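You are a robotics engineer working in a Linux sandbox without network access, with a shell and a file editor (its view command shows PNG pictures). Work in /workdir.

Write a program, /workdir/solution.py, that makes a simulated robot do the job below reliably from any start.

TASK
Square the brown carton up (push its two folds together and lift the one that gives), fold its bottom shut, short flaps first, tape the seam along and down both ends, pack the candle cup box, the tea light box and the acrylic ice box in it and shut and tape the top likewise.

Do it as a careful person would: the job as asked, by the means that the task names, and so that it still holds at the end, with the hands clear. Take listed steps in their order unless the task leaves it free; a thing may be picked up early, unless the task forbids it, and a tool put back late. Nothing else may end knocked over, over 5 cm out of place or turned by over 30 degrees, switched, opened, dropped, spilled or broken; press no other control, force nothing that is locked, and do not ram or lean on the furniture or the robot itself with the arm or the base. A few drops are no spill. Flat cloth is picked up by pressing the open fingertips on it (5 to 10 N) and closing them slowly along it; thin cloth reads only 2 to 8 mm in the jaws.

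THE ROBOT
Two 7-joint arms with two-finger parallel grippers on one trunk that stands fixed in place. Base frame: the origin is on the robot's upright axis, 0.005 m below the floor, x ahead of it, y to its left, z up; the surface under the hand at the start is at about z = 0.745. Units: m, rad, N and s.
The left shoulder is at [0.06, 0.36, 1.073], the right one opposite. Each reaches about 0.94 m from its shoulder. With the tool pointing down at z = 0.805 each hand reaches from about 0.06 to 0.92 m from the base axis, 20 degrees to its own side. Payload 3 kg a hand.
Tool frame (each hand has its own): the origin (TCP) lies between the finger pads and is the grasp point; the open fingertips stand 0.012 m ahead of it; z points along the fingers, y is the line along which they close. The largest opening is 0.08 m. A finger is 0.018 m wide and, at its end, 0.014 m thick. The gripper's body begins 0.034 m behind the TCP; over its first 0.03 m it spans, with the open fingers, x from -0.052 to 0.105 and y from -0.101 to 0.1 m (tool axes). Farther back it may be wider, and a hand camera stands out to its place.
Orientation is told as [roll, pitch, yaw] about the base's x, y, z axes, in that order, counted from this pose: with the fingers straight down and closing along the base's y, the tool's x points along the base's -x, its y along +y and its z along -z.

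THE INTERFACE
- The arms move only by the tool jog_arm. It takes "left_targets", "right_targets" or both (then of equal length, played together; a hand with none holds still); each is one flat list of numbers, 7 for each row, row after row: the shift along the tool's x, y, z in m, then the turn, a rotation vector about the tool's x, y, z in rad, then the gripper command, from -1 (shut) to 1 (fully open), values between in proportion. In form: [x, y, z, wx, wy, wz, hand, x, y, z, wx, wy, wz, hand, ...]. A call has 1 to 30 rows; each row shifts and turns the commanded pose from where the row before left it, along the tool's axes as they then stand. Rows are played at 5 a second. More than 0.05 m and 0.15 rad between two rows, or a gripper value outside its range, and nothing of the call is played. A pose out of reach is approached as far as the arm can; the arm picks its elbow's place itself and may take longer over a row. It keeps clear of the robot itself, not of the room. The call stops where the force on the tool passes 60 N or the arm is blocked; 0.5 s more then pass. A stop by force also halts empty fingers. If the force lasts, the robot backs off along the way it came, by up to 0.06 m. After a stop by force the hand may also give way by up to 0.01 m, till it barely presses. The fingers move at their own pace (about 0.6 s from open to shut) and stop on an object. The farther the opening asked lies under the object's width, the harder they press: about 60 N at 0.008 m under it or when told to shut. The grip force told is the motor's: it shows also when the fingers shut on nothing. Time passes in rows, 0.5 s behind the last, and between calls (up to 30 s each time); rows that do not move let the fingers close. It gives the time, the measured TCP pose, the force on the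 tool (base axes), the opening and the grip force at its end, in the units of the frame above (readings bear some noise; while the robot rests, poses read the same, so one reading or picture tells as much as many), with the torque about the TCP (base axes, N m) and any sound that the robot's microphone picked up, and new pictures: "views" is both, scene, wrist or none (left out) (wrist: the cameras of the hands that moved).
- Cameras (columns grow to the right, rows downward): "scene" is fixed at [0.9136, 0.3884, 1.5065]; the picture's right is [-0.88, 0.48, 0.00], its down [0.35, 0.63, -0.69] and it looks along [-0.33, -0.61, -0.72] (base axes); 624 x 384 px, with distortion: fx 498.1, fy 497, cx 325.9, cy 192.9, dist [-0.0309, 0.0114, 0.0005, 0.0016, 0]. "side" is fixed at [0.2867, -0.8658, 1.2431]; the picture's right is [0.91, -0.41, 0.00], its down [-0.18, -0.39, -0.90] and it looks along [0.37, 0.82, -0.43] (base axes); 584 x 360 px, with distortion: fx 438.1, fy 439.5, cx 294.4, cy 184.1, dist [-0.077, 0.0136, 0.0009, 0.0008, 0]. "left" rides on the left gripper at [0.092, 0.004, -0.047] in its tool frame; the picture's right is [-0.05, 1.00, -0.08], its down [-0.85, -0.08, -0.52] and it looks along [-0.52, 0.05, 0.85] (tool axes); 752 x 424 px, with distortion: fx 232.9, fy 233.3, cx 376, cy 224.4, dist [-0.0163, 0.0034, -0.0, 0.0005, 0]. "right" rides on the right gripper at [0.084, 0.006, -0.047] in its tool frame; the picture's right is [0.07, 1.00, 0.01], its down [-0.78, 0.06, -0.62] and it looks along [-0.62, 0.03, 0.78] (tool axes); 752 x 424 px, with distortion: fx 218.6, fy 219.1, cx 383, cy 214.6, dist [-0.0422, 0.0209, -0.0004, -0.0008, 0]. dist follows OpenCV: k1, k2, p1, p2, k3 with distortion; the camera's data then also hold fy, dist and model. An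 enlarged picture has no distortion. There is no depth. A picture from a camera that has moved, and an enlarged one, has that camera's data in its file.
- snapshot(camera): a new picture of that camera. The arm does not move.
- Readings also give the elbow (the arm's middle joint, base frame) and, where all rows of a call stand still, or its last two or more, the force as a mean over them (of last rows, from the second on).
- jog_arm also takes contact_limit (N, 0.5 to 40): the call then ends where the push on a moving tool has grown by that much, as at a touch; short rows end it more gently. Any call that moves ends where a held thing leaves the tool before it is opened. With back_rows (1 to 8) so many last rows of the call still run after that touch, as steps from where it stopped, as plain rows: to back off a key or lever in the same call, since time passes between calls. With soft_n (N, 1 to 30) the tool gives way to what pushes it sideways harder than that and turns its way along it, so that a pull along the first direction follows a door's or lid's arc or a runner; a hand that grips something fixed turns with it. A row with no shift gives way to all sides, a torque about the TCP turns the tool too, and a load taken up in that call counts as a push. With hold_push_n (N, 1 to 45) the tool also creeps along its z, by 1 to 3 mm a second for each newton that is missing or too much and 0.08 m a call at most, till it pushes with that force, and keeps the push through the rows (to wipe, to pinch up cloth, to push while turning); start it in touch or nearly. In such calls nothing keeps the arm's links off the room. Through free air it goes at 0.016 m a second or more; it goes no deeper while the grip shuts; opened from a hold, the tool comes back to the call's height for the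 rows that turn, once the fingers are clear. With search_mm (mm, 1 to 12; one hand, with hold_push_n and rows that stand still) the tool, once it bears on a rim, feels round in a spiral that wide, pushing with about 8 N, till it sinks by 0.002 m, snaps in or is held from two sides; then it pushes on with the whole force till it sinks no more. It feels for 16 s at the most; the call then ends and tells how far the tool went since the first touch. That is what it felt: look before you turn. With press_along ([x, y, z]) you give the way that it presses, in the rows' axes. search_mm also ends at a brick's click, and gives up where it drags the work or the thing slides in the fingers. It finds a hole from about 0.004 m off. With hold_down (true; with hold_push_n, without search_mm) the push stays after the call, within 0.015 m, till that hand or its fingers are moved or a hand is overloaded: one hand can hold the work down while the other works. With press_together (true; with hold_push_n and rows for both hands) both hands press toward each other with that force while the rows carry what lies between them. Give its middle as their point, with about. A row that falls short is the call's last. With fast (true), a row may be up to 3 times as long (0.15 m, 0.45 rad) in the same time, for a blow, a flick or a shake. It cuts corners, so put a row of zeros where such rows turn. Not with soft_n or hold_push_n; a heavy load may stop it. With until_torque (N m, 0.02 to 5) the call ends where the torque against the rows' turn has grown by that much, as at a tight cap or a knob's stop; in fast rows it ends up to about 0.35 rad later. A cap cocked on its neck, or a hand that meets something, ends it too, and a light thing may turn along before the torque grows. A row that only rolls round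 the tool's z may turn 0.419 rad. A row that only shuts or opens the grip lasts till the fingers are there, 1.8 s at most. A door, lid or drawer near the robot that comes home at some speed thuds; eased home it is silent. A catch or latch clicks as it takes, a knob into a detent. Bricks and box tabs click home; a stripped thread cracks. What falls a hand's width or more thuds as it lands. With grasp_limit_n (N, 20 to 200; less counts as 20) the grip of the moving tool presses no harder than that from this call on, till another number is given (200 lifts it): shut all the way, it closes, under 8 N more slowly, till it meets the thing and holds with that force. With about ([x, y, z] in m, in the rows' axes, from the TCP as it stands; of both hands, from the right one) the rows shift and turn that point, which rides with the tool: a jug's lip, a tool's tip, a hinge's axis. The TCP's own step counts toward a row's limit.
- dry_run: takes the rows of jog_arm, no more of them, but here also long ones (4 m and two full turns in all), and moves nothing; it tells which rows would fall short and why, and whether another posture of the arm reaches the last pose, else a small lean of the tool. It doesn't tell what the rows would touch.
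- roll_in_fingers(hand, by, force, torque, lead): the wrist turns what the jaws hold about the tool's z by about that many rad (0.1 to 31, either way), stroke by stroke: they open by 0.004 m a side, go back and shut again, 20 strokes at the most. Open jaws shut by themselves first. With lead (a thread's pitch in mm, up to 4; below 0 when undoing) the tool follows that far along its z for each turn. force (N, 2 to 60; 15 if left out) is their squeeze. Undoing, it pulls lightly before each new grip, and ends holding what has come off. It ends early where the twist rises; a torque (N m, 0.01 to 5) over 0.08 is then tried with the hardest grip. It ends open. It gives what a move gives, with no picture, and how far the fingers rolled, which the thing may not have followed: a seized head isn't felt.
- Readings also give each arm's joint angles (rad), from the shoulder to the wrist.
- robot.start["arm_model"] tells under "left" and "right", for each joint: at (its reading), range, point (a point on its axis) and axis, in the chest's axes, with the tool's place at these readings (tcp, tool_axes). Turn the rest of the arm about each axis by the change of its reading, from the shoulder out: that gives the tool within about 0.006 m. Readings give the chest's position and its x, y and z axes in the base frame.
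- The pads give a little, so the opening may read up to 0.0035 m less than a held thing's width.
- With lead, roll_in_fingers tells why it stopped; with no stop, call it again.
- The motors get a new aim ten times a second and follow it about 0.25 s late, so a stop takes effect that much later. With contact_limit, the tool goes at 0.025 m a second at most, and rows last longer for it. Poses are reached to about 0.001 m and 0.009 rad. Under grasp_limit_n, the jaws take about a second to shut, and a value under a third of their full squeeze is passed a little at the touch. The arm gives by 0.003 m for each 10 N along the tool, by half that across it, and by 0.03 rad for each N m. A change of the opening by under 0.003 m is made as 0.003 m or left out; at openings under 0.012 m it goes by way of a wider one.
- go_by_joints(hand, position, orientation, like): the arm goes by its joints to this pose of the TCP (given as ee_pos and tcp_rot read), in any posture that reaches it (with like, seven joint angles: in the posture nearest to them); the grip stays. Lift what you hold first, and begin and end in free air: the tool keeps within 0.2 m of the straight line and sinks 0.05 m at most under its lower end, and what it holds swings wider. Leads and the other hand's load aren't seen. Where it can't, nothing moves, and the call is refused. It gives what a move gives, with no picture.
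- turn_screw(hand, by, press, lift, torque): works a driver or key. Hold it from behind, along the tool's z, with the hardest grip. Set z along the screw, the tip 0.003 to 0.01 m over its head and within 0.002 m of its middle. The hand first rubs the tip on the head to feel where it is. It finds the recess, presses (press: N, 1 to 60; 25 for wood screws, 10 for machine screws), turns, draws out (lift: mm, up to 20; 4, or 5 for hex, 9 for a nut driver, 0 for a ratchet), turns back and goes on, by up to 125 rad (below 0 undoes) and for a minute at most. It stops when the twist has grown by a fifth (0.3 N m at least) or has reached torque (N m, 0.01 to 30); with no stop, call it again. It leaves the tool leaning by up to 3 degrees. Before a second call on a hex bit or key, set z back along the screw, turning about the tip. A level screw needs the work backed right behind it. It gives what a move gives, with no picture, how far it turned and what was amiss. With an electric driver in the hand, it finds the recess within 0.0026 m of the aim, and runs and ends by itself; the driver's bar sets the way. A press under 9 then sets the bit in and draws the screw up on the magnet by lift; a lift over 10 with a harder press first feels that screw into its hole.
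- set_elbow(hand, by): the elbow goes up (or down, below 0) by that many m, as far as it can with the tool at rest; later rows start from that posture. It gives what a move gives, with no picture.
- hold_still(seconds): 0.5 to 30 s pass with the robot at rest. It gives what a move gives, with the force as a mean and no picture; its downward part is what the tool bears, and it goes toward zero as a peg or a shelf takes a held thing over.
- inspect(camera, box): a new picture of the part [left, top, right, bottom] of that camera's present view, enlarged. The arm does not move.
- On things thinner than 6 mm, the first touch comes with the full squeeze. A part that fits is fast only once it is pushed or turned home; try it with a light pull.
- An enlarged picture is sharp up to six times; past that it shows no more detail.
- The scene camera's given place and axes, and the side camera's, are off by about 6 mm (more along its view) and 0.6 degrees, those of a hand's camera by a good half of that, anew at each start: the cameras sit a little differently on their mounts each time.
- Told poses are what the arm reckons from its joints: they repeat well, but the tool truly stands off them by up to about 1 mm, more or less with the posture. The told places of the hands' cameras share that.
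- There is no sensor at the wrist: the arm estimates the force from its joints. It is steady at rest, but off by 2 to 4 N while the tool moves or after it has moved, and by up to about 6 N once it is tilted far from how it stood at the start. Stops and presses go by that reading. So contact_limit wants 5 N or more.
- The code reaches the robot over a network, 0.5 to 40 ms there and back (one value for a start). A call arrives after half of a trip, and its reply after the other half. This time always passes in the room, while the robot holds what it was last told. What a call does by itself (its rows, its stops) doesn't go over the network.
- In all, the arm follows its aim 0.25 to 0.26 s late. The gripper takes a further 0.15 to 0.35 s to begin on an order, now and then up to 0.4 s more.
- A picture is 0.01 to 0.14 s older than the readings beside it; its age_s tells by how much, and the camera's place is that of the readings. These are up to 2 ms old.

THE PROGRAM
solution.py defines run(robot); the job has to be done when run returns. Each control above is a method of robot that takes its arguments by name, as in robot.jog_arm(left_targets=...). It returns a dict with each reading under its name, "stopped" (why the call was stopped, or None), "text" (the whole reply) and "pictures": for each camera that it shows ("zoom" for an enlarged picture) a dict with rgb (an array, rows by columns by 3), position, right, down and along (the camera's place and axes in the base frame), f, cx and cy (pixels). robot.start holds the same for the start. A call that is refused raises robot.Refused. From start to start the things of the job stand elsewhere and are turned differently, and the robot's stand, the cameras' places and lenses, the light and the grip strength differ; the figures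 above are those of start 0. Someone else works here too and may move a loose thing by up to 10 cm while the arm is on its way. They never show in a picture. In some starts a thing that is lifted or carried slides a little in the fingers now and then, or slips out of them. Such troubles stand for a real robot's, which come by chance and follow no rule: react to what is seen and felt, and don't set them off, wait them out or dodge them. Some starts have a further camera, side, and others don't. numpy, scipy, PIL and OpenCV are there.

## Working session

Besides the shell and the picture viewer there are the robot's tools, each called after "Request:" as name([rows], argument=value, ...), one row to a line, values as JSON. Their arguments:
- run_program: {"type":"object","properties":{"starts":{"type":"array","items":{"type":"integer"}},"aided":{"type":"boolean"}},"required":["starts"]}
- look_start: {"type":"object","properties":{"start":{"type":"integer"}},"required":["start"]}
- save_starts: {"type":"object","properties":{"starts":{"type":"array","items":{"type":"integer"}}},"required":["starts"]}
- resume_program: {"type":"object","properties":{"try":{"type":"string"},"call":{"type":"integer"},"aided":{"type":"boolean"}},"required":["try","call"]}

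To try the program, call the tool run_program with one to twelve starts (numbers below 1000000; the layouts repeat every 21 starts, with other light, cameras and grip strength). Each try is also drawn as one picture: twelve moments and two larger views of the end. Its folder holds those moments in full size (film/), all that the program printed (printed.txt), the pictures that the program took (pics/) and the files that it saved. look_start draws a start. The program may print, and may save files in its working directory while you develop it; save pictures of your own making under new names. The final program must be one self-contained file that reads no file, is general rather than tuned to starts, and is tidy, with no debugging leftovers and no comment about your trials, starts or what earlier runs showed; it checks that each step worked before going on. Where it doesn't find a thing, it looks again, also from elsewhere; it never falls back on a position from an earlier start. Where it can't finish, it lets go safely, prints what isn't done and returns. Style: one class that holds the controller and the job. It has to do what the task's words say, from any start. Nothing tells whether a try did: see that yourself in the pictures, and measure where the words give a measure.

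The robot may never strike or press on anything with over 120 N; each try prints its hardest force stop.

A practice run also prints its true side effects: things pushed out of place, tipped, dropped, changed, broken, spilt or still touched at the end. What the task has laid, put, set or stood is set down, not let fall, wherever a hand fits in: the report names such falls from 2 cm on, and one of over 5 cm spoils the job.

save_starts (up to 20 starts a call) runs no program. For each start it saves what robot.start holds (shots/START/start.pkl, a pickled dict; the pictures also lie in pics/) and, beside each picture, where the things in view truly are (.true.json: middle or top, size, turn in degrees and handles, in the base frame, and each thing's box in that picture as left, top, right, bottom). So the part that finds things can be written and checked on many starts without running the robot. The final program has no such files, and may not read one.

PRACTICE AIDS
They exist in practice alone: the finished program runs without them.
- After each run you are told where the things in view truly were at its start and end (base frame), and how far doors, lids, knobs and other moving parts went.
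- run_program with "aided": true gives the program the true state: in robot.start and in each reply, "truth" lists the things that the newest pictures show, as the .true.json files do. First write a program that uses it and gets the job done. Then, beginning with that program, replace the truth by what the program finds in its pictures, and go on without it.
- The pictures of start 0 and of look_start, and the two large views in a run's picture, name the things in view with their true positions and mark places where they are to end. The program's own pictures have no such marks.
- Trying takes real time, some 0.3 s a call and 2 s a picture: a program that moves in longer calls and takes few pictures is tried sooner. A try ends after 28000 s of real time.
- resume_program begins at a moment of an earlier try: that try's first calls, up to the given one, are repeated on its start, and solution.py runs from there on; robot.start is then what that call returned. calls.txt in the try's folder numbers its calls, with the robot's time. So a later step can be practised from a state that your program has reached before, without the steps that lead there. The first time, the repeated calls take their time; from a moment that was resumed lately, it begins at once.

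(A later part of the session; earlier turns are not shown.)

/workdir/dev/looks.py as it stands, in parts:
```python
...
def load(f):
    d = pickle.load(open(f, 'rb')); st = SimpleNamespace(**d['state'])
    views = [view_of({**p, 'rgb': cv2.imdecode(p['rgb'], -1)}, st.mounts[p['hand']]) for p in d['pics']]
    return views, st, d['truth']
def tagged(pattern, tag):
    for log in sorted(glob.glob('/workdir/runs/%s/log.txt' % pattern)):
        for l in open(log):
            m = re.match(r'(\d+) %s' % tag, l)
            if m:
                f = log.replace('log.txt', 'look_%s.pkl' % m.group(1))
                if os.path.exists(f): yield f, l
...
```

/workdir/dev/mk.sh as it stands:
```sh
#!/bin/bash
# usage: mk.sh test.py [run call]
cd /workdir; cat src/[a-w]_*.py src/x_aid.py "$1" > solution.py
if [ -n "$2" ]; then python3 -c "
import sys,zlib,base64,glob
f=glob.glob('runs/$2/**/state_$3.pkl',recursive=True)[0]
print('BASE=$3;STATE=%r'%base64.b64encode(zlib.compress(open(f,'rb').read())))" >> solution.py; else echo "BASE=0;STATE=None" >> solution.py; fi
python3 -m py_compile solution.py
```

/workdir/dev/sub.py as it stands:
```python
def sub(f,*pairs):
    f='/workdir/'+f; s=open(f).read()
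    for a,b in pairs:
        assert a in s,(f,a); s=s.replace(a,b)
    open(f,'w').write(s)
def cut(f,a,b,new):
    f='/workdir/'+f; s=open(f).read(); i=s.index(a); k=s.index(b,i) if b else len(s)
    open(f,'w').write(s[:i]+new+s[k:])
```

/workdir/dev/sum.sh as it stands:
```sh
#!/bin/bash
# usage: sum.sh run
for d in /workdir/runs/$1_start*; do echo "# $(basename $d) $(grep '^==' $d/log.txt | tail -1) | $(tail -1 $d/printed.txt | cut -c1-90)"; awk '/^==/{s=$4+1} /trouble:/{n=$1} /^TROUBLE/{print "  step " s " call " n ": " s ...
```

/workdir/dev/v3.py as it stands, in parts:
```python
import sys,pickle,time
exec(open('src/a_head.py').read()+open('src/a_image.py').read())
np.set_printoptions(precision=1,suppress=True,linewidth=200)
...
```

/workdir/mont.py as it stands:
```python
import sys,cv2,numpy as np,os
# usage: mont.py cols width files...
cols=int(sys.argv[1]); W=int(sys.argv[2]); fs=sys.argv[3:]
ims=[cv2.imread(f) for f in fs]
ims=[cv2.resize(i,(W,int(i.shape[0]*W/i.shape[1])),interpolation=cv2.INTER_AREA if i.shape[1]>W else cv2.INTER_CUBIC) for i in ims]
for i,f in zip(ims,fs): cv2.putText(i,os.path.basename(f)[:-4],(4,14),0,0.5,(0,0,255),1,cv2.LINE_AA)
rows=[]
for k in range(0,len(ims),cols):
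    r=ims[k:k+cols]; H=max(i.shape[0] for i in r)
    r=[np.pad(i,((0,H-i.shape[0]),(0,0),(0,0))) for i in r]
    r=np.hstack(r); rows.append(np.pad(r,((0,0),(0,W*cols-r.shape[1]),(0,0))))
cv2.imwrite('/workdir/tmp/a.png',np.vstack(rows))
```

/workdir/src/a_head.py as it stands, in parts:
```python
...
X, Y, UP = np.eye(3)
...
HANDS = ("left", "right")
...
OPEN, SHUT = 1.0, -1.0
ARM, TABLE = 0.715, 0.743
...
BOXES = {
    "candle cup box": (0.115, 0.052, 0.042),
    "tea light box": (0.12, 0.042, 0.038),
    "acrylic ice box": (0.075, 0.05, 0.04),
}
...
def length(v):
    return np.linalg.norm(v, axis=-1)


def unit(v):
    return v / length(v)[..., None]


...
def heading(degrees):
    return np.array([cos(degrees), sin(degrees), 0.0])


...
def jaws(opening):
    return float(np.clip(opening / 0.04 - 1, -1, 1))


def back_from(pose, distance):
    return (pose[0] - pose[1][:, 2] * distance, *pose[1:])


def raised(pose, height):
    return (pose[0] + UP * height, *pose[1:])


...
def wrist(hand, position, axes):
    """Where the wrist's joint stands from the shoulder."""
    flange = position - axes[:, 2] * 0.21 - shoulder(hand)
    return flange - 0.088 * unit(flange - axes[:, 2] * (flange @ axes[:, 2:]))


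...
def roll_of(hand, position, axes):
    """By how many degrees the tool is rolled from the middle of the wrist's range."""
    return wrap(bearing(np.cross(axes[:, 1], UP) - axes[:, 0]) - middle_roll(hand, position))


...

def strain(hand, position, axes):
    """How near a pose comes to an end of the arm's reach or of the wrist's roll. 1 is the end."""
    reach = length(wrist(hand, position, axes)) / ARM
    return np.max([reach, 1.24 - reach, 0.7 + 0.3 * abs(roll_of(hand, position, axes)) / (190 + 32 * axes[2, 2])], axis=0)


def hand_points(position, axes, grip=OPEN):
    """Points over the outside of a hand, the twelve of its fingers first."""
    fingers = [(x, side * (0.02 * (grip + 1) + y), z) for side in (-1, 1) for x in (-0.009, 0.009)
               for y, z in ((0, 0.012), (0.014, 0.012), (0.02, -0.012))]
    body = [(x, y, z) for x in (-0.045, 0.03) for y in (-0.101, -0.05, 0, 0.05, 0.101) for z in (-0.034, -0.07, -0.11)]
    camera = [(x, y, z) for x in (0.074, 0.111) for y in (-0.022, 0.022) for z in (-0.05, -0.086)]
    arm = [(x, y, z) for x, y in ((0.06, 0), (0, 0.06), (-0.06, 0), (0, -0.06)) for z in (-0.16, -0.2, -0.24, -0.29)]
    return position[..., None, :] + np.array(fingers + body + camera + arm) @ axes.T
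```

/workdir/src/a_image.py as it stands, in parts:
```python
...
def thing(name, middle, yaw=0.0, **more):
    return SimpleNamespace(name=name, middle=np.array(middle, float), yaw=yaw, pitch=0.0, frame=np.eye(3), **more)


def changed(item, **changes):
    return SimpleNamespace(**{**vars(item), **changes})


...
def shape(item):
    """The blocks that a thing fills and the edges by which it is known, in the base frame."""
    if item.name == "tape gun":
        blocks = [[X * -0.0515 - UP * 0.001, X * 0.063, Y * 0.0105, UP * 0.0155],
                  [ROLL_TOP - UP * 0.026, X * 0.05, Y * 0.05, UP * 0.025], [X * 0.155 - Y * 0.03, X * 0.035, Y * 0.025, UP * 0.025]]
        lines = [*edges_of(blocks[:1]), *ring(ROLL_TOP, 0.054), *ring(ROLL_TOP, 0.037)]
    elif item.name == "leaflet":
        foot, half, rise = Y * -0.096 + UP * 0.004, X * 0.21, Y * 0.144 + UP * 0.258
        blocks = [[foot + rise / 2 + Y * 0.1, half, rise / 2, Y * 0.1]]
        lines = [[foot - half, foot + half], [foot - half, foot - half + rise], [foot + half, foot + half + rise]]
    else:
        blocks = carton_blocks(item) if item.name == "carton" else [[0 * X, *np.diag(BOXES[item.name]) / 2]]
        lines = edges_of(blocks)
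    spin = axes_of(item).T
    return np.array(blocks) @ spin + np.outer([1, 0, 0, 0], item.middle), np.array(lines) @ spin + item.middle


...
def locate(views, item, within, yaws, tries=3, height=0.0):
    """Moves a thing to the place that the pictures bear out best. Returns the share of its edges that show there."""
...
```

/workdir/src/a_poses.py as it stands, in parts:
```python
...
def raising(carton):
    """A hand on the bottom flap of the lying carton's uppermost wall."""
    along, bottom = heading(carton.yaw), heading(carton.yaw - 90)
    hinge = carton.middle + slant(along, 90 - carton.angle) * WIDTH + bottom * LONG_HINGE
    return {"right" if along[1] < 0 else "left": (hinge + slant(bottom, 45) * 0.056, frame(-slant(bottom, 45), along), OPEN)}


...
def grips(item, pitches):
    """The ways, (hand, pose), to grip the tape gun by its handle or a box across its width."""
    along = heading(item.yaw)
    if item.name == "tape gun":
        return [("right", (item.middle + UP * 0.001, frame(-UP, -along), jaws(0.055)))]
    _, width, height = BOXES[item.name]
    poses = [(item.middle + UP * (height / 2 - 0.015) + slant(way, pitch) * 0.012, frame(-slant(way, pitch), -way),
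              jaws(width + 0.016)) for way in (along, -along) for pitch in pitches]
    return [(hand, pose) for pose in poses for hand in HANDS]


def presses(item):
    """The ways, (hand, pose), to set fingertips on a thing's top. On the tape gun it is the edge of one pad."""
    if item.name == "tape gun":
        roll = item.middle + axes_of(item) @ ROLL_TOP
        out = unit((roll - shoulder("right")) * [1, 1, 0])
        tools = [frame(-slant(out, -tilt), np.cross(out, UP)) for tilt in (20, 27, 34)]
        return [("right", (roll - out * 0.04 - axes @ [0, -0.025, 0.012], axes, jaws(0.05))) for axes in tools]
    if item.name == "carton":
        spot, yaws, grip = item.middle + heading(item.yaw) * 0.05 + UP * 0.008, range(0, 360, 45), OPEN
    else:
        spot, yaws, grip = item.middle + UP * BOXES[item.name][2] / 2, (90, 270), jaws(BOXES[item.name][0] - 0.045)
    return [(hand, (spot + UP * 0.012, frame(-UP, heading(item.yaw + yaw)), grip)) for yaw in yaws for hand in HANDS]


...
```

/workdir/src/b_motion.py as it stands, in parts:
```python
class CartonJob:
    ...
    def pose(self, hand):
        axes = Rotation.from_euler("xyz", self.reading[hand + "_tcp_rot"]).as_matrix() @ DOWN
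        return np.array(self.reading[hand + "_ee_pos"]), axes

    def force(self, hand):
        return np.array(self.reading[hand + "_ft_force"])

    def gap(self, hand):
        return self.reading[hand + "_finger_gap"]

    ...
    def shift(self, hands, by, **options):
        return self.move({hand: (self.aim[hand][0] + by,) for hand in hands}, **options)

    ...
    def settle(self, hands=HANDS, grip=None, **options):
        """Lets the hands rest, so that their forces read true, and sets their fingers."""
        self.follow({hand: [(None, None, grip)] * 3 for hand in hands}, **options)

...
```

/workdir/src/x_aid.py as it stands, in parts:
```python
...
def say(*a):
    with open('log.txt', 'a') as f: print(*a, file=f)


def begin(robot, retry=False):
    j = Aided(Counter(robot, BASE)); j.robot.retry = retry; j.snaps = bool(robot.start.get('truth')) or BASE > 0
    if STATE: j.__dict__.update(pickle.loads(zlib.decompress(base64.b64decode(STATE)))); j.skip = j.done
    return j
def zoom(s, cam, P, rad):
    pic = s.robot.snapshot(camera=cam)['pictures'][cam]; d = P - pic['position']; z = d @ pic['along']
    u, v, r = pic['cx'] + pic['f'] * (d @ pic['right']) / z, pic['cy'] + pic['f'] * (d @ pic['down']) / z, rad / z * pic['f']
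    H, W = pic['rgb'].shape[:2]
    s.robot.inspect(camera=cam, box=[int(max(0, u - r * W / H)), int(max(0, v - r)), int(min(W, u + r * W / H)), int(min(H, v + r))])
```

```bash
cd /workdir; dev/sum.sh 061
```

```text
# 061_start1 == 12 step 1 survey t=50 | Stopped (the tea light box is not in the fingers). Not done: finding the things and making
  step 2 call 44: follow < travel < set_down < clear_away < make_room < make_room_to_open stopped in row 17 (right hand): the held thing left the tool; the commanded pose is now the measured one
# 061_start10 == 12 step 1 survey t=46 | Stopped (stopped in row 20 (left hand): the force on the tool passed its limit at 235 N (t
  step 2 call 42: follow < travel < set_down < clear_away < make_room < make_room_to_open stopped in row 20 (left hand): the force on the tool passed its limit at 282 N (the readings are from after the stop)
  step 2 call 71: follow < travel < set_down < clear_away < make_room < make_room_to_open stopped in row 20 (left hand): the force on the tool passed its limit at 222 N (the readings are from after the stop)
  step 2 call 99: follow < travel < set_down < clear_away < make_room < make_room_to_open stopped in row 20 (left hand): the force on the tool passed its limit at 235 N (the readings are from after the stop)
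# 061_start13 == 12 step 1 survey t=48 | Stopped (the candle cup box is not in the fingers). Not done: finding the things and makin
  step 2 call 24: follow < travel < set_down < clear_away < make_room < make_room_to_open stopped in row 3 (left hand): the held thing left the tool; the commanded pose is now the measured one
# 061_start14 == 12 step 1 survey t=47 | Stopped (the candle cup box is not in the fingers). Not done: finding the things and makin
  step 2 call 23: check_load < take < clear_away < make_room < make_room_to_open the candle cup box is not in the fingers
# 061_start2 == 114 step 4 open_up t=260 | Stopped (a pose was out of reach). Not done: squaring the carton up; folding the bottom sh
  step 5 call 119: follow < stand_up a pose was out of reach
  step 5 call 129: follow < stand_up a pose was out of reach
  step 5 call 140: follow < stand_up a pose was out of reach
# 061_start4 == 200 step 4 open_up t=403 | Stopped (a pose was out of reach). Not done: squaring the carton up; folding the bottom sh
  step 3 call 112: lay_out the carton does not slide
  step 3 call 161: lay_out the carton does not slide
  step 5 call 205: follow < stand_up a pose was out of reach
  step 5 call 215: follow < stand_up a pose was out of reach
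  step 5 call 225: follow < stand_up a pose was out of reach
```

```bash
cd /workdir && for s in 1 13 14; do echo "# $s"; sed 's/| th.*//' runs/061_start$s/log.txt | cut -c1-200 | tail -n +2; done; echo; sed 's/| th.*//' runs/061_start10/log.txt | cut -c1-200 | sed -n 2,14p
```

```text
# 1
== 12 step 1 survey t=50
12 work: [ 0.592 -0.032  0.   ] {True: 0, False: -90} [0.17 0.03]
14 found: candle cup box off [ 2.  2. -2.] yaw 0.8 support 0.91
17 approach: candle cup box off [ 2.  2. -2.] yaw 0.8 
24 load: candle cup box off [-1. -0. -6.] yaw -0.4 pitch -1.5 shift [-4.6 -0.   2.7] support 0.65 gap 0.0507
28 lowered: [ 0.0008  0.0002 -0.0022] L[ 0.5  0.7 -0.2] R[-0.7  1.6  0.5] 
33 found: tea light box off [-0. -0. -0.] yaw 0.0 support 0.95
36 approach: tea light box off [-0. -0. -0.] yaw 0.0 
  [42] ['heard: thud', 'stopped in row 17 (right hand): the held thing left the tool; the commanded pose is now the measured one']
44 trouble:  L[ 1.2  0.6 -0.6] R[-1.3  1.3 -0.7] 
TROUBLE require:57 < follow:725 < travel:754 < set_down:1052 < clear_away:1072 < make_room:1081 < make_room_to_open:1086 stopped in row 17 (right hand): the held thing left the tool; the commanded pos
# 13
== 12 step 1 survey t=48
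12 work: [ 0.608 -0.016  0.   ] {True: 0, False: -90} [0.27 0.09]
14 found: candle cup box off [ 4. -3. -6.] yaw -0.0 support 0.75
16 approach: candle cup box off [ 4. -3. -6.] yaw -0.0 
  [22] ['stopped in row 3 (left hand): the held thing left the tool; the commanded pose is now the measured one']
24 trouble:  L[-2.1 -1.4  1.6] R[-0.8 -0.3 -0.4] 
TROUBLE require:57 < follow:725 < travel:754 < set_down:1052 < clear_away:1072 < make_room:1081 < make_room_to_open:1086 stopped in row 3 (left hand): the held thing left the tool; the commanded pose 
# 14
== 12 step 1 survey t=47
12 work: [0.48  0.064 0.   ] {True: 10, False: -90} [0.47 0.08]
14 found: candle cup box off [-0. -1. -0.] yaw 0.6 support 0.80
16 approach: candle cup box off [-0. -1. -0.] yaw 0.6 
  [20] ['heard: crack']
23 trouble:  L[ 2.6  0.2 -1.6] R[ 0.1  0.4 -1.1] 
TROUBLE require:57 < check_load:1030 < take:1023 < clear_away:1072 < make_room:1081 < make_room_to_open:1086 the candle cup box is not in the fingers

== 12 step 1 survey t=46
12 work: [0.512 0.16  0.   ] {True: 10, False: -90} [0.4  0.12]
14 found: candle cup box off [-1.  1.  4.] yaw -0.0 support 0.81
16 approach: candle cup box off [-1.  1.  4.] yaw -0.0 
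23 load: candle cup box off [ 1. -1. -0.] yaw 0.2 pitch 1.6 shift [-0.6 -0.   3.8] support 0.41 gap 0.0513
27 lowered: [-0.0001 -0.0001 -0.0014] L[-1.2  0.3  0.7] R[ 0.3 -1.4 -0.8] 
32 found: tea light box off [ 2. -0. -3.] yaw 0.5 support 0.92
34 approach: tea light box off [ 2. -0. -3.] yaw 0.5 
  [40] ['stopped in row 20 (left hand): the force on the tool passed its limit at 282 N (the readings are from after the stop); the commanded pose is now the measured on']
42 trouble:  L[-1.6  0.3  0.5] R[ 1.2 -1.4 -0.6] | 
TROUBLE require:57 < follow:725 < travel:754 < set_down:1052 < clear_away:1072 < make_room:1081 < make_room_to_open:1086 stopped in row 20 (left hand): the force on the tool passed its limit at 282 N 
49 load: tea light box off [2. 1. 1.] yaw -0.4 pitch 0.3 shift [-2.4 -0.  -4.4] support 0.59 gap 0.0418
  [51] ['stopped in row 3 (left hand)']
```

View /workdir/runs/061_start10/film.png

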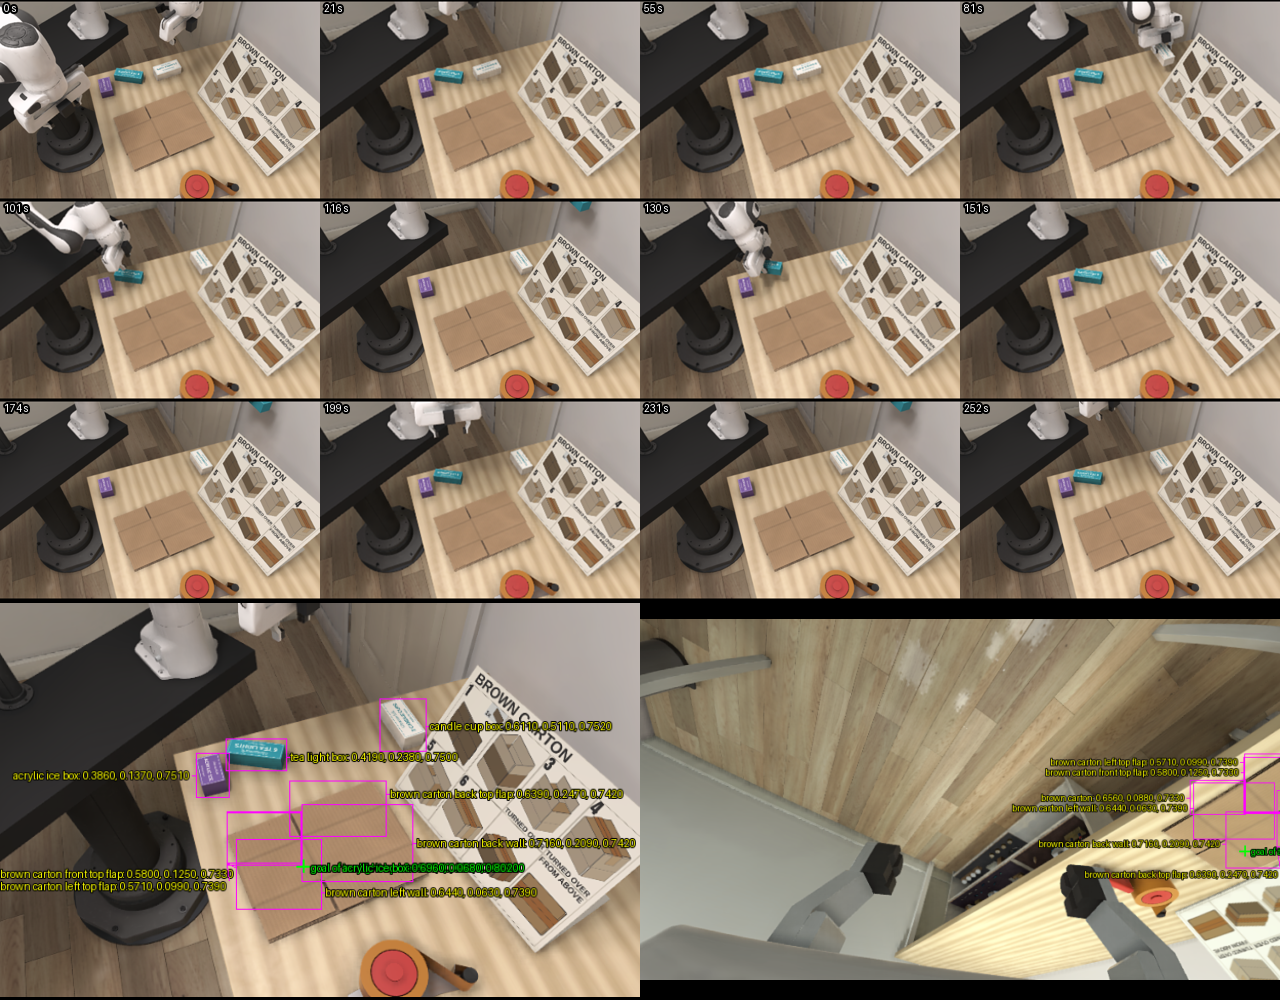

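```bash
cd /workdir && sed -n 15,24p runs/061_start14/calls.txt; cat > dev/g1.py <<'EOF'

def run(robot):
    s = begin(robot); s.skip = 0
    s.aim = {h: s.pose(h) for h in HANDS}
    h = min(HANDS, key=lambda h: s.aim[h][0][2]); s.grip[h] = jaws(s.gap(h))
    def tell(t): say(t, 'gap %.4f force %.1f' % (s.gap(h), s.reading[h + '_finger_force']), s.force(h), s.reading[h + '_tcp_rot'], s.pose(h)[0])
    tell('start')
    for w in (0.056, 0.051, 0.056, 0.050, 0.056, 0.049, 0.056, 0.047, 0.056, 0.044, 0.056, 0.03, 0.056, 0.0, 0.068, 0.049, 0.068, 0.0):
        s.settle([h], jaws(w), grasp_limit_n=20); 
        if w < 0.055:
            tell(w); s.settle([h]); tell('   ')
EOF
dev/mk.sh dev/g1.py 061_start14 12
```

```text
15 68.5 s jog_arm
16 69.7 s jog_arm
17 71.0 s jog_arm
18 73.1 s jog_arm
19 75.9 s jog_arm
20 77.0 s jog_arm
21 78.3 s jog_arm
22 78.3 s snapshot
23 78.4 s snapshot
24 79.5 s jog_arm
```

Request:
resume_program(try="061_start14", call=18)

```text
start 14: the program ran to its end; ended at 115 s after 27 calls; force stops 0; side effects: order cups broken; order cups is still touched; picture: runs/062_start14/film.png
truly, at the start (base frame, m): brown carton middle [0.459, -0.099, 0.744], turned -120.0 degrees; candle cup box middle [0.45, 0.085, 0.764], turned 69.0 degrees; brown carton inside top [0.42, -0.077, 0.814], turned -120.0 degrees; tea light box middle [0.356, 0.135, 0.762], turned -171.0 degrees; acrylic ice box middle [0.643, 0.102, 0.763], turned -143.0 degrees; brown carton back top flap middle [0.464, -0.259, 0.753], turned to 0.0 degrees (shut 90.0, open 0.0); brown carton right top flap middle [0.446, -0.281, 0.747], turned to -0.0 degrees (shut 90.0, open 0.0); brown carton front top flap middle [0.532, -0.142, 0.744],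 turned to 0.0 degrees (shut 90.0, open 0.0); brown carton left top flap middle [0.543, -0.117, 0.751], turned to 0.0 degrees (shut 90.0, open 0.0); red tape gun middle [0.474, -0.435, 0.772], turned 13.0 degrees; brown carton back wall middle [0.39, -0.216, 0.753], turned to 178.0 degrees (shut 90.0, open 0.0); leaflet middle [0.835, -0.234, 0.875], turned -74.0 degrees; brown carton right wall middle [0.376, -0.24, 0.747], turned to 2.0 degrees (shut 90.0, open 0.0); brown carton left wall middle [0.473, -0.076, 0.751], turned to 2.0 degrees (shut 90.0, open 0.0); brown carton back bottom flap middle [0.317, -0.173, 0.753], turned to 0.0 degrees (shut 90.0, open 0.0); brown carton right bottom flap middle [0.306, -0.198, 0.747], turned to -0.0 degrees (shut 90.0, open 0.0)
truly, at the end (base frame, m): brown carton middle [0.459, -0.099, 0.744], turned -120.0 degrees; candle cup box middle [0.45, 0.085, 0.764], turned 69.0 degrees; brown carton inside top [0.42, -0.077, 0.814], turned -120.0 degrees; tea light box middle [0.356, 0.135, 0.762], turned -171.0 degrees; acrylic ice box middle [0.643, 0.102, 0.763], turned -143.0 degrees; brown carton left bottom flap middle [0.403, -0.034, 0.751], turned to 0.0 degrees (shut 90.0, open 0.0); brown carton front bottom flap middle [0.385, -0.056, 0.744], turned to 0.0 degrees (shut 90.0, open 0.0); brown carton left wall middle [0.473, -0.076, 0.751], turned to 2.0 degrees (shut 90.0, open 0.0); brown carton left top flap middle [0.543, -0.117, 0.751], turned to 0.0 degrees (shut 90.0, open 0.0); brown carton front top flap middle [0.532, -0.142, 0.744], turned to 0.0 degrees (shut 90.0, open 0.0); brown carton back bottom flap middle [0.317, -0.173, 0.753], turned to 0.0 degrees (shut 90.0, open 0.0); red tape gun middle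 [0.474, -0.435, 0.772], turned 13.0 degrees; brown carton back wall middle [0.39, -0.216, 0.753], turned to 178.0 degrees (shut 90.0, open 0.0); brown carton right bottom flap middle [0.306, -0.198, 0.747], turned to -0.0 degrees (shut 90.0, open 0.0); brown carton right wall middle [0.376, -0.24, 0.747], turned to 2.0 degrees (shut 90.0, open 0.0); brown carton back top flap middle [0.464, -0.259, 0.753], turned to 0.0 degrees (shut 90.0, open 0.0)
truly, parts that move: brown carton back top flap turns from 90 (shut) to 0 (open) degrees: 0 at the start, 0 to 0 on the way, 0 at the end; brown carton right top flap turns from 90 (shut) to 0 (open) degrees: -0 at the start, -0 to -0 on the way, -0 at the end; brown carton front top flap turns from 90 (shut) to 0 (open) degrees: 0 at the start, 0 to 0 on the way, 0 at the end; brown carton left top flap turns from 90 (shut) to 0 (open) degrees: 0 at the start, 0 to 0 on the way, 0 at the end; brown carton back wall turns from 90 (shut) to 0 (open) degrees: 178 at the start, 178 to 178 on the way, 178 at the end; brown carton right wall turns from 90 (shut) to 0 (open) degrees: 2 at the start, 2 to 2 on the way, 2 at the end; brown carton left wall turns from 90 (shut) to 0 (open) degrees: 2 at the start, 2 to 2 on the way, 2 at the end; brown carton back bottom flap turns from 90 (shut) to 0 (open) degrees: 0 at the start, 0 to 0 on the way, 0 at the end
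```

```bash
cd /workdir && cat runs/062*/log.txt | cut -c1-120
```

```text
start gap 0.0680 force 0.0 [ 1.6 -0.2  1.1] [0.003, -0.386, -1.925] [0.4514 0.0878 0.781 ]
0.051 gap 0.0511 force 6.3 [1.3 0.4 0.5] [0.002, -0.386, -1.933] [0.4515 0.088  0.7812]
    gap 0.0511 force 6.6 [0.9 0.5 0.8] [0.002, -0.386, -1.933] [0.4514 0.0879 0.7812]
0.05 gap 0.0511 force 6.0 [ 1.1  0.4 -0.1] [0.002, -0.386, -1.933] [0.4514 0.088  0.7812]
    gap 0.0511 force 5.8 [ 1.   0.3 -0.1] [0.002, -0.386, -1.933] [0.4514 0.088  0.7812]
0.049 gap 0.0505 force 12.3 [0.6 0.6 1. ] [0.0, -0.386, -1.934] [0.4514 0.0881 0.7813]
    gap 0.0505 force 11.9 [0.8 0.  0.2] [0.002, -0.386, -1.934] [0.4514 0.0881 0.7813]
0.047 gap 0.0494 force 13.5 [ 1.2 -0.2  0.7] [0.002, -0.386, -1.934] [0.4516 0.088  0.7814]
    gap 0.0494 force 13.6 [1.1 0.3 1. ] [0.002, -0.386, -1.934] [0.4515 0.088  0.7814]
0.044 gap 0.0477 force 15.8 [ 1.2 -0.2  0.5] [0.002, -0.386, -1.934] [0.4516 0.0875 0.7815]
  [27] ['heard: crack']
    gap 0.0467 force 15.8 [ 1.2 -0.5  0. ] [0.002, -0.386, -1.927] [0.4516 0.0874 0.7815]
0.03 gap 0.0465 force 16.4 [ 0.8 -0.8  1.3] [0.003, -0.384, -1.927] [0.4512 0.0878 0.7816]
    gap 0.0462 force 15.9 [ 0.  -0.5  2. ] [0.003, -0.384, -1.927] [0.4512 0.0878 0.7816]
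0.0 gap 0.0464 force 16.7 [-0.1 -0.4  3.8] [0.003, -0.384, -1.929] [0.4514 0.0878 0.7817]
    gap 0.0462 force 16.3 [ 0.2 -0.5  4. ] [0.003, -0.384, -1.929] [0.4513 0.0879 0.7817]
0.049 gap 0.0502 force 0.0 [ 1.3 -1.2  1.3] [0.003, -0.384, -1.929] [0.4514 0.0881 0.7809]
    gap 0.0502 force 0.0 [ 1.3 -1.1  1.3] [0.003, -0.384, -1.929] [0.4514 0.0881 0.7809]
0.0 gap 0.0464 force 16.5 [ 0.9 -1.   1.5] [0.003, -0.384, -1.929] [0.4515 0.0881 0.7812]
    gap 0.0464 force 16.9 [ 0.7 -0.9  1.3] [0.003, -0.384, -1.929] [0.4515 0.0881 0.7812]
```

```bash
cd /workdir && cat > dev/g1.py <<'EOF'

def run(robot):
    s = begin(robot); s.skip = 0
    s.aim = {h: s.pose(h) for h in HANDS}
    h = min(HANDS, key=lambda h: s.aim[h][0][2]); s.grip[h] = jaws(s.gap(h))
    def tell(t): say(t, 'gap %.4f force %.1f' % (s.gap(h), s.reading[h + '_finger_force']), s.force(h), s.reading[h + '_tcp_rot'], s.pose(h)[0])
    tell('start')
    s.settle([h], SHUT, grasp_limit_n=20); tell('shut'); s.settle([h]); tell('  ')
    zoom(s, 'scene', s.pose(h)[0], 0.1)
    for by, v in ((0.06, 0.08), (0.2, 0.22)):
        try: s.shift([h], UP * by, speed=v)
        except RuntimeError: pass
        tell(by); zoom(s, 'scene', s.pose(h)[0], 0.1); zoom(s, h, s.pose(h)[0], 0.06)
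EOF
dev/mk.sh dev/g1.py 061_start13 12
```

```text
(no output)
```

Request:
resume_program(try="061_start13", call=18)

```text
start 13: the program ran to its end; ended at 80 s after 14 calls; force stops 0; side effects: order cups was dropped, not set down; candle cup box was let fall 7 cm into its place; picture: runs/063_start13/film.png
truly, at the start (base frame, m): brown carton middle [0.564, -0.093, 0.742], turned -14.0 degrees; candle cup box middle [0.702, 0.075, 0.762], turned 83.0 degrees; brown carton inside top [0.553, -0.136, 0.812], turned -14.0 degrees; tea light box middle [0.631, 0.121, 0.76], turned -104.0 degrees; acrylic ice box middle [0.488, 0.17, 0.761], turned 55.0 degrees; red tape gun middle [0.541, -0.353, 0.77], turned 57.0 degrees; brown carton left bottom flap middle [0.517, -0.165, 0.749], turned to 0.0 degrees (shut 90.0, open 0.0); brown carton front bottom flap middle [0.543, -0.175, 0.742], turned to 0.0 degrees (shut 90.0, open 0.0); brown carton back bottom flap middle [0.674, -0.209, 0.751], turned to 0.0 degrees (shut 90.0, open 0.0); brown carton left wall middle [0.537, -0.086, 0.749], turned to 2.0 degrees (shut 90.0, open 0.0); brown carton back wall middle [0.695, -0.126, 0.751], turned to 178.0 degrees (shut 90.0, open 0.0); brown carton front top flap middle [0.585, -0.01, 0.742], turned to 0.0 degrees (shut 90.0, open 0.0); brown carton left top flap middle [0.557, -0.007, 0.749], turned to 0.0 degrees (shut 90.0, open 0.0); brown carton back top flap middle [0.716, -0.044, 0.751], turned to 0.0 degrees (shut 90.0, open 0.0)
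truly, at the end (base frame, m): brown carton middle [0.564, -0.093, 0.742], turned -14.0 degrees; candle cup box middle [0.712, 0.073, 0.762], turned 87.0 degrees; brown carton inside top [0.553, -0.136, 0.812], turned -14.0 degrees; tea light box middle [0.631, 0.121, 0.76], turned -104.0 degrees; acrylic ice box middle [0.452, 0.096, 0.761], turned 56.0 degrees; brown carton back top flap middle [0.716, -0.044, 0.751], turned to 0.0 degrees (shut 90.0, open 0.0); brown carton right top flap middle [0.742, -0.054, 0.745], turned to -0.0 degrees (shut 90.0, open 0.0); brown carton front top flap middle [0.585, -0.01, 0.742], turned to 0.0 degrees (shut 90.0, open 0.0); brown carton left top flap middle [0.557, -0.007, 0.749], turned to 0.0 degrees (shut 90.0, open 0.0); brown carton back wall middle [0.695, -0.126, 0.751], turned to 178.0 degrees (shut 90.0, open 0.0); brown carton left wall middle [0.537, -0.086, 0.749], turned to 2.0 degrees (shut 90.0, open 0.0); brown carton back bottom flap middle [0.674, -0.209, 0.751], turned to 0.0 degrees (shut 90.0, open 0.0); red tape gun middle [0.541, -0.353, 0.77], turned 57.0 degrees; brown carton front bottom flap middle [0.543, -0.175, 0.742], turned to 0.0 degrees (shut 90.0, open 0.0); brown carton left bottom flap middle [0.517, -0.165, 0.749], turned to 0.0 degrees (shut 90.0, open 0.0); leaflet middle [0.971, -0.206, 0.873], turned -108.0 degrees
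truly, parts that move: brown carton left bottom flap turns from 90 (shut) to 0 (open) degrees: 0 at the start, 0 to 0 on the way, 0 at the end; brown carton front bottom flap turns from 90 (shut) to 0 (open) degrees: 0 at the start, 0 to 0 on the way, 0 at the end; brown carton back bottom flap turns from 90 (shut) to 0 (open) degrees: 0 at the start, 0 to 0 on the way, 0 at the end; brown carton left wall turns from 90 (shut) to 0 (open) degrees: 2 at the start, 2 to 2 on the way, 2 at the end; brown carton back wall turns from 90 (shut) to 0 (open) degrees: 178 at the start, 178 to 178 on the way, 178 at the end; brown carton front top flap turns from 90 (shut) to 0 (open) degrees: 0 at the start, 0 to 0 on the way, 0 at the end; brown carton left top flap turns from 90 (shut) to 0 (open) degrees: 0 at the start, 0 to 0 on the way, 0 at the end; brown carton back top flap turns from 90 (shut) to 0 (open) degrees: 0 at the start, 0 to 0 on the way, 0 at the end
```

```bash
cd /workdir && cat runs/063*/log.txt | cut -c1-160; python3 mont.py 3 450 runs/063*/pics/*zoom*.png
```

```text
start gap 0.0677 force 0.0 [-2.6 -4.   4.1] [0.0, -0.384, -1.699] [0.7061 0.0754 0.7733]
shut gap 0.0513 force 18.2 [-2.6 -4.3  3.8] [0.0, -0.384, -1.699] [0.7061 0.0764 0.7731]
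   gap 0.0513 force 18.2 [-2.2 -4.   3.7] [0.0, -0.384, -1.699] [0.7061 0.0765 0.7731]
0.06 gap 0.0513 force 18.4 [ 1.6 -1.6  1.8] [-0.002, -0.384, -1.699] [0.7061 0.0757 0.833 ]
  [22] ['stopped in row 3 (left hand): the held thing left the tool; the commanded pose is now the measured one']
0.2 gap 0.0286 force 0.1 [-2.  -2.2  1.4] [-0.002, -0.386, -1.696] [0.7064 0.076  0.9368]
```

View /workdir/tmp/a.png

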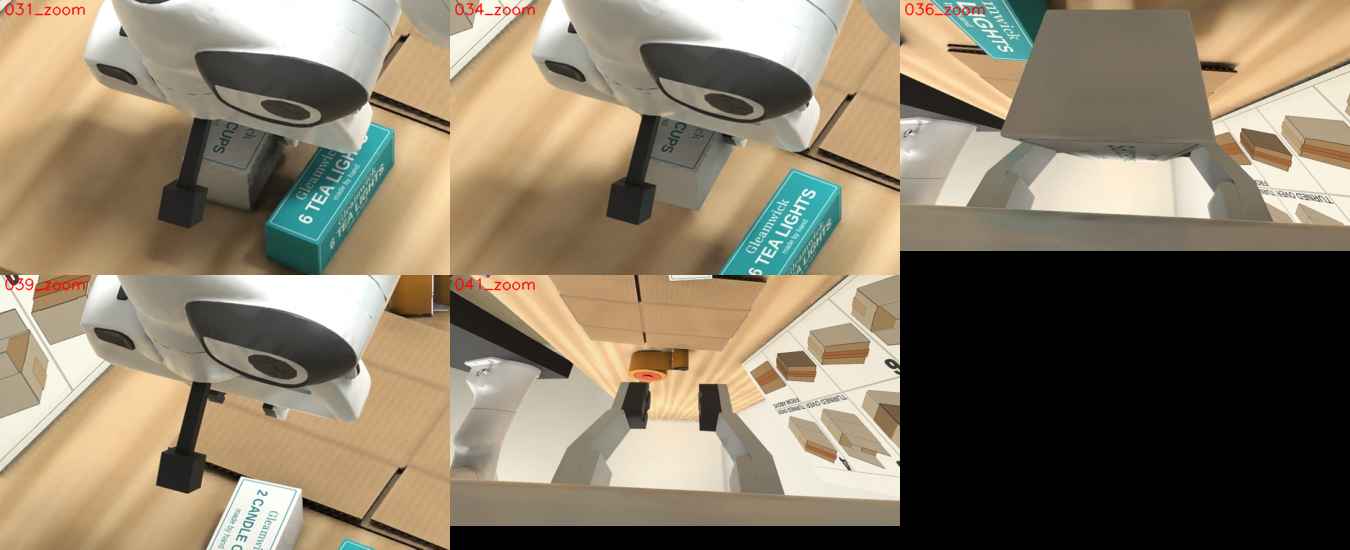

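```bash
cd /workdir && grep -n "reach" runs/061_start2/log.txt runs/061_start4/log.txt | grep -v TROUBLE | cut -c1-330 | sed -n '1p;4p'; awk '/step 2 make/{f=1} f' runs/061_start4/log.txt | grep "slid\|found" | cut -c1-130 | head -12;  awk '/step 2 make/{f=1} f' runs/061_start2/log.txt | grep "slid\|found" | cut -c1-130 | head -5
```

```text
runs/061_start2/log.txt:36:  [117] ['right hand out of reach, approached as far as the arm can: row 2 (row 2: joint 6 at its end (1 is at the shoulder); short by 0.016 m and 0.0 rad)'] [ 0.4  0.2 -0.2  2.7 -0.2 -0.6 -1.4]
runs/061_start4/log.txt:72:  [203] ['right hand out of reach, approached as far as the arm can: row 3 (row 3: joint 6 at its end (1 is at the shoulder); short by 0.011 m and 0.017 rad)'] [ 0.1  0.2  0.   2.7 -0.  -0.6 -1.6]
70 found: carton off [-1.  1. -0.] yaw -0.1 ang 2.0 support 0.50
77 slid:  L[-0.9 -1.5  1.2] R[ 0.8 -3.6  3.9] | th 2.0  mid [ 0.689 -0.209  0.751] yaw -69.0 T [ 0.93  0.36 -0.  ]
80 found: carton off [-2.  0. -0.] yaw -0.1 ang 2.0 support 0.51
87 slid:  L[ 0.3 -0.3  0.8] R[3.9 0.4 3.9] | th 2.0  mid [ 0.689 -0.204  0.751] yaw -71.3 T [ 0.95  0.32 -0.  ]
90 found: carton off [-2.  0. -0.] yaw 0.0 ang 2.0 support 0.49
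97 slid:  L[-1.2 -1.3  1. ] R[ 1.6 -2.   3.3] | th 2.0  mid [ 0.688 -0.202  0.751] yaw -73.4 T [ 0.96  0.29 -0.  ]
100 found: carton off [-2. -0. -0.] yaw 0.0 ang 2.0 support 0.48
107 slid:  L[-1.2 -2.4  2.1] R[1.8 1.3 5.9] | th 2.0  mid [ 0.689 -0.201  0.751] yaw -75.6 T [ 0.97  0.25 -0.  ]
110 found: carton off [-3.  0. -0.] yaw 0.0 ang 2.0 support 0.48
TROUBLE lay_out:1114 the carton does not slide
117 found: carton off [-2.  0. -0.] yaw -0.1 ang 2.0 support 0.48
119 found: carton off [-2.  0. -0.] yaw -0.1 ang 2.0 support 0.50
72 found: carton off [ 0.  1. -0.] yaw 0.3 ang 2.0 support 0.47
79 slid:  L[-0.3  1.4  2.7] R[ 2.1 -0.8  1.8] | th 2.0  mid [ 0.675 -0.219  0.746] yaw -73.3 T [0.96 0.29 0.  ]
82 found: carton off [ 0.  1. -0.] yaw -0.0 ang 2.0 support 0.46
89 slid:  L[0.4 1.2 1.1] R[ 2.5 -5.4  5.5] | th 2.0  mid [ 0.668 -0.167  0.746] yaw -73.5 T [0.96 0.28 0.  ]
92 found: carton off [-1.  2. -0.] yaw 0.4 ang 2.0 support 0.46
```

```bash
cd /workdir && cat > tmp/ed.py <<'EOF'
exec(open('/workdir/dev/sub.py').read())
cut('src/a_head.py', 'def strain(hand, position, axes):', 'def hand_points', '''def strain(hand, position, axes):
    """How near a pose comes to an end of the arm's reach, of the wrist's backward bend or of its roll. 1 is the end."""
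    joint = wrist(hand, position, axes)
    reach, outward = length(joint), unit(joint * [1, 1, 0])
    forearm = np.arcsin(joint @ UP / reach) - np.arccos(np.minimum((reach + 0.0476 / reach) / 0.786, 1)) - 0.21
    bend = np.arctan2(outward @ axes[:, 2], -axes[2, 2]) - np.pi / 2 - forearm
    bend = bend * np.hypot(outward @ axes[:, 2], axes[2, 2])
    roll = abs(roll_of(hand, position, axes)) / (190 + 32 * axes[2, 2])
    return np.max([reach / ARM, 1.24 - reach / ARM, 0.83 + 0.3 * bend, 0.7 + 0.3 * roll], axis=0)


''')
sub('src/a_head.py', ('np.diag(BOXES[item.name]) / 2', 'np.diag(item.size) / 2'),
('''def changed(item, **changes):''', '''def laid(box, floor):
    """The ways in which a box may lie at its place on a floor of that height."""
    long, wide, high = BOXES[box.name]
    return [changed(box, size=size, middle=np.r_[box.middle[:2], floor + size[2] / 2])
            for size in ((long, wide, high), (long, high, wide))]


def changed(item, **changes):'''))
sub('src/a_poses.py', ('_, width, height = BOXES[item.name]', '_, width, height = item.size'),
('item.middle + UP * BOXES[item.name][2] / 2, (90, 270), jaws(BOXES[item.name][0] - 0.045)', 'item.middle + UP * item.size[2] / 2, (90, 270), jaws(item.size[0] - 0.045)'))
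EOF
python3 tmp/ed.py; cat > dev/vb.py <<'EOF'
exec(open('/workdir/dev/looks.py').read())
c = thing('carton', [0.647, -0.102, 0.744], -73.5, lying=True, angle=33.)
(h, p), = raising(c).items()
for q in (raised(back_from(p, 0.06), 0.05), (p[0] + heading(c.yaw - 90) * 0.04 - UP * 0.012, p[1]), p): print(strain(h, *q[:2]))
for f, l in tagged('061*', 'found: \w+ \w+ box'):
    views, st, truth = load(f); b = next(b for b in st.boxes if b.name in l); s = f.split('/')[-2][4:] + ' ' + b.name[:3]
    for t in laid(b, st.table) + laid(b, st.table + 0.011):
        s += ' %.2f' % locate(views, t, 0.14, t.yaw + np.arange(-90, 90, 3))
        if t.size[1] > t.size[2] and t.middle[2] < st.table + 0.025: s += ' %s' % np.round((t.middle - truth[b.name]['centre']) * 1000)
    print(s)
EOF
time OMP_NUM_THREADS=1 python3 dev/vb.py 2>&1 | grep -v Warn
```

```text
  for f, l in tagged('061*', 'found: \w+ \w+ box'):
0.979049656350081
1.0670194758657265
1.0347351130939317
Traceback (most recent call last):
  File "/workdir/dev/vb.py", line 7, in <module>
    for t in laid(b, st.table) + laid(b, st.table + 0.011):
             ^^^^
NameError: name 'laid' is not definedTraceback (most recent call last):
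  File "/workdir/tmp/ed.py", line 14, in <module>
    sub('src/a_head.py', ('np.diag(BOXES[item.name]) / 2', 'np.diag(item.size) / 2'),
    ~~~^^^^^^^^^^^^^^^^^^^^^^^^^^^^^^^^^^^^^^^^^^^^^^^^^^^^^^^^^^^^^^^^^^^^^^^^^^^^^^
    ('''def changed(item, **changes):''', '''def laid(box, floor):
    ^^^^^^^^^^^^^^^^^^^^^^^^^^^^^^^^^^^^^^^^^^^^^^^^^^^^^^^^^^^^^^
    ...<5 lines>...
    
    
    def changed(item, **changes):'''))
    ^^^^^^^^^^^^^^^^^^^^^^^^^^^^^^^^^^
  File "<string>", line 4, in sub
AssertionError: ('/workdir/src/a_head.py', 'np.diag(BOXES[item.name]) / 2')

real	0m0.892s
user	0m0.528s
sys	0m0.165s
```

```bash
cd /workdir && python3 -c "
import pickle,glob
s=pickle.load(open(glob.glob('shots/*/start.pkl')[0],'rb'))
m=s['arm_model']['right']
print([j['range'] for j in m['joints']] if 'joints' in m else m.keys())"; grep -c "def changed" src/a_head.py src/a_image.py; sed -i "s/^sub('src\/a_head.py', ('np.diag/sub('src\/a_image.py', ('np.diag/" tmp/ed.py; python3 tmp/ed.py; sed -i "s/'found: /r'found: /" dev/vb.py; time OMP_NUM_THREADS=1 python3 dev/vb.py
```

```text
dict_keys(['at', 'range', 'point', 'axis', 'slides', 'tcp', 'tool_axes'])
src/a_head.py:0
src/a_image.py:1
0.979049656350081
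1.0670194758657265
1.0347351130939317
start1 can 0.91 [ 1.  1. -0.] 0.76 0.77 0.41
start1 tea 0.95 [-0. -0. -0.] 0.58 0.83 0.64
start10 can 0.83 [0. 0. 1.] 0.77 0.68 0.52
start10 tea 0.95 [1. 1. 1.] 0.78 0.75 0.71
start10 tea 0.93 [1. 0. 1.] 0.72 0.69 0.59
start10 tea 0.93 [1. 0. 1.] 0.73 0.70 0.59
start13 can 0.77 [-0.  0. -0.] 0.51 0.65 0.53
start14 can 0.80 [-0. -1. -0.] 0.57 0.62 0.46
start2 can 0.90 [-0. -0. -0.] 0.73 0.76 0.57
start2 tea 0.86 [-0. -0. -0.] 0.73 0.73 0.61
start2 acr 0.85 [-1.  0. -0.] 0.57 0.61 0.63
start4 can 0.88 [-1.  1. -0.] 0.46 0.68 0.50
start4 tea 0.92 [-0.  1. -0.] 0.63 0.77 0.65
start4 acr 0.87 [-1.  1. -0.] 0.60 0.64 0.57
real	0m13.495s
user	0m13.148s
sys	0m0.109s
```

```bash
cd /workdir && python3 -c "
import pickle,glob
s=pickle.load(open(glob.glob('shots/*/start.pkl')[0],'rb'))
print(s['arm_model']['right']['range'])"; cat dev/kin.py | head -50
```

```text
[[-2.86234, 2.86234], [-1.72788, 1.72788], [-2.86234, 2.86234], [0.10472, 3.03687], [-2.86234, 2.86234], [-0.57596, 3.12414], [-3.64774, 2.07694]]
import numpy as np
from scipy.spatial.transform import Rotation as Rot
class Arm:
    def __init__(s,start,h):
        m=start['arm_model'][h]
        s.q0=np.array(m['at']); s.ax=np.array(m['axis']); s.ax/=np.linalg.norm(s.ax,axis=1)[:,None]
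        C=np.array(start['chest axes']).T; o=np.array(start['chest position'])
        s.ax=s.ax@C.T; s.pt=np.array(m['point'])@C.T+o; s.tcp=C@np.array(m['tcp'])+o
        s.R=Rot.from_matrix(C@np.array(m['tool_axes']).T).as_matrix(); s.lo,s.hi=np.array(m['range']).T
    def fk(s,q):
        R=np.eye(3); t=np.zeros(3); A=[];P=[]
        S=Rot.from_rotvec(s.ax*(np.asarray(q)-s.q0)[:,None]).as_matrix()
        for i in range(7):
            A.append(R@s.ax[i]); P.append(R@s.pt[i]+t)
            t=t+R@(s.pt[i]-S[i]@s.pt[i]); R=R@S[i]
        return R@s.tcp+t,R@s.R,np.array(A),np.array(P)
    def ik(s,p,R,q,it=60,null=0.1):
        q=np.array(q,float); mid=(s.lo+s.hi)/2; half=(s.hi-s.lo)/2
        for k in range(it):
            pp,RR,A,P=s.fk(q)
            e=np.r_[p-pp,0.3*Rot.from_matrix(R@RR.T).as_rotvec()]
            J=np.vstack([np.cross(A,pp-P).T,0.3*A.T])
            Ji=J.T@np.linalg.inv(J@J.T+1e-4*np.eye(6))
            u=(q-mid)/half
            g=-null*u**5*(k<it-8)
            dq=Ji@e+(np.eye(7)-Ji@J)@g
            dq*=min(1,0.3/(np.abs(dq).max()+1e-9))
            q=np.clip(q+dq,s.lo,s.hi)
            if np.abs(dq).max()<2e-4: break
        pp,RR,_,_=s.fk(q)
        return q,np.linalg.norm(p-pp)+0.3*Rot.from_matrix(R@RR.T).magnitude()
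    def margin(s,q): return np.minimum(q-s.lo,s.hi-q).min()
    def best(s,p,R,n=12,seed=0):
        rng=np.random.default_rng(seed); out=[]
        for i in range(n):
            q,e=s.ik(p,R,s.q0+(rng.normal(size=7)*0.8 if i else 0))
            if e<1e-3: out.append((s.margin(q),q))
        return sorted(out,key=lambda a:-a[0])
```

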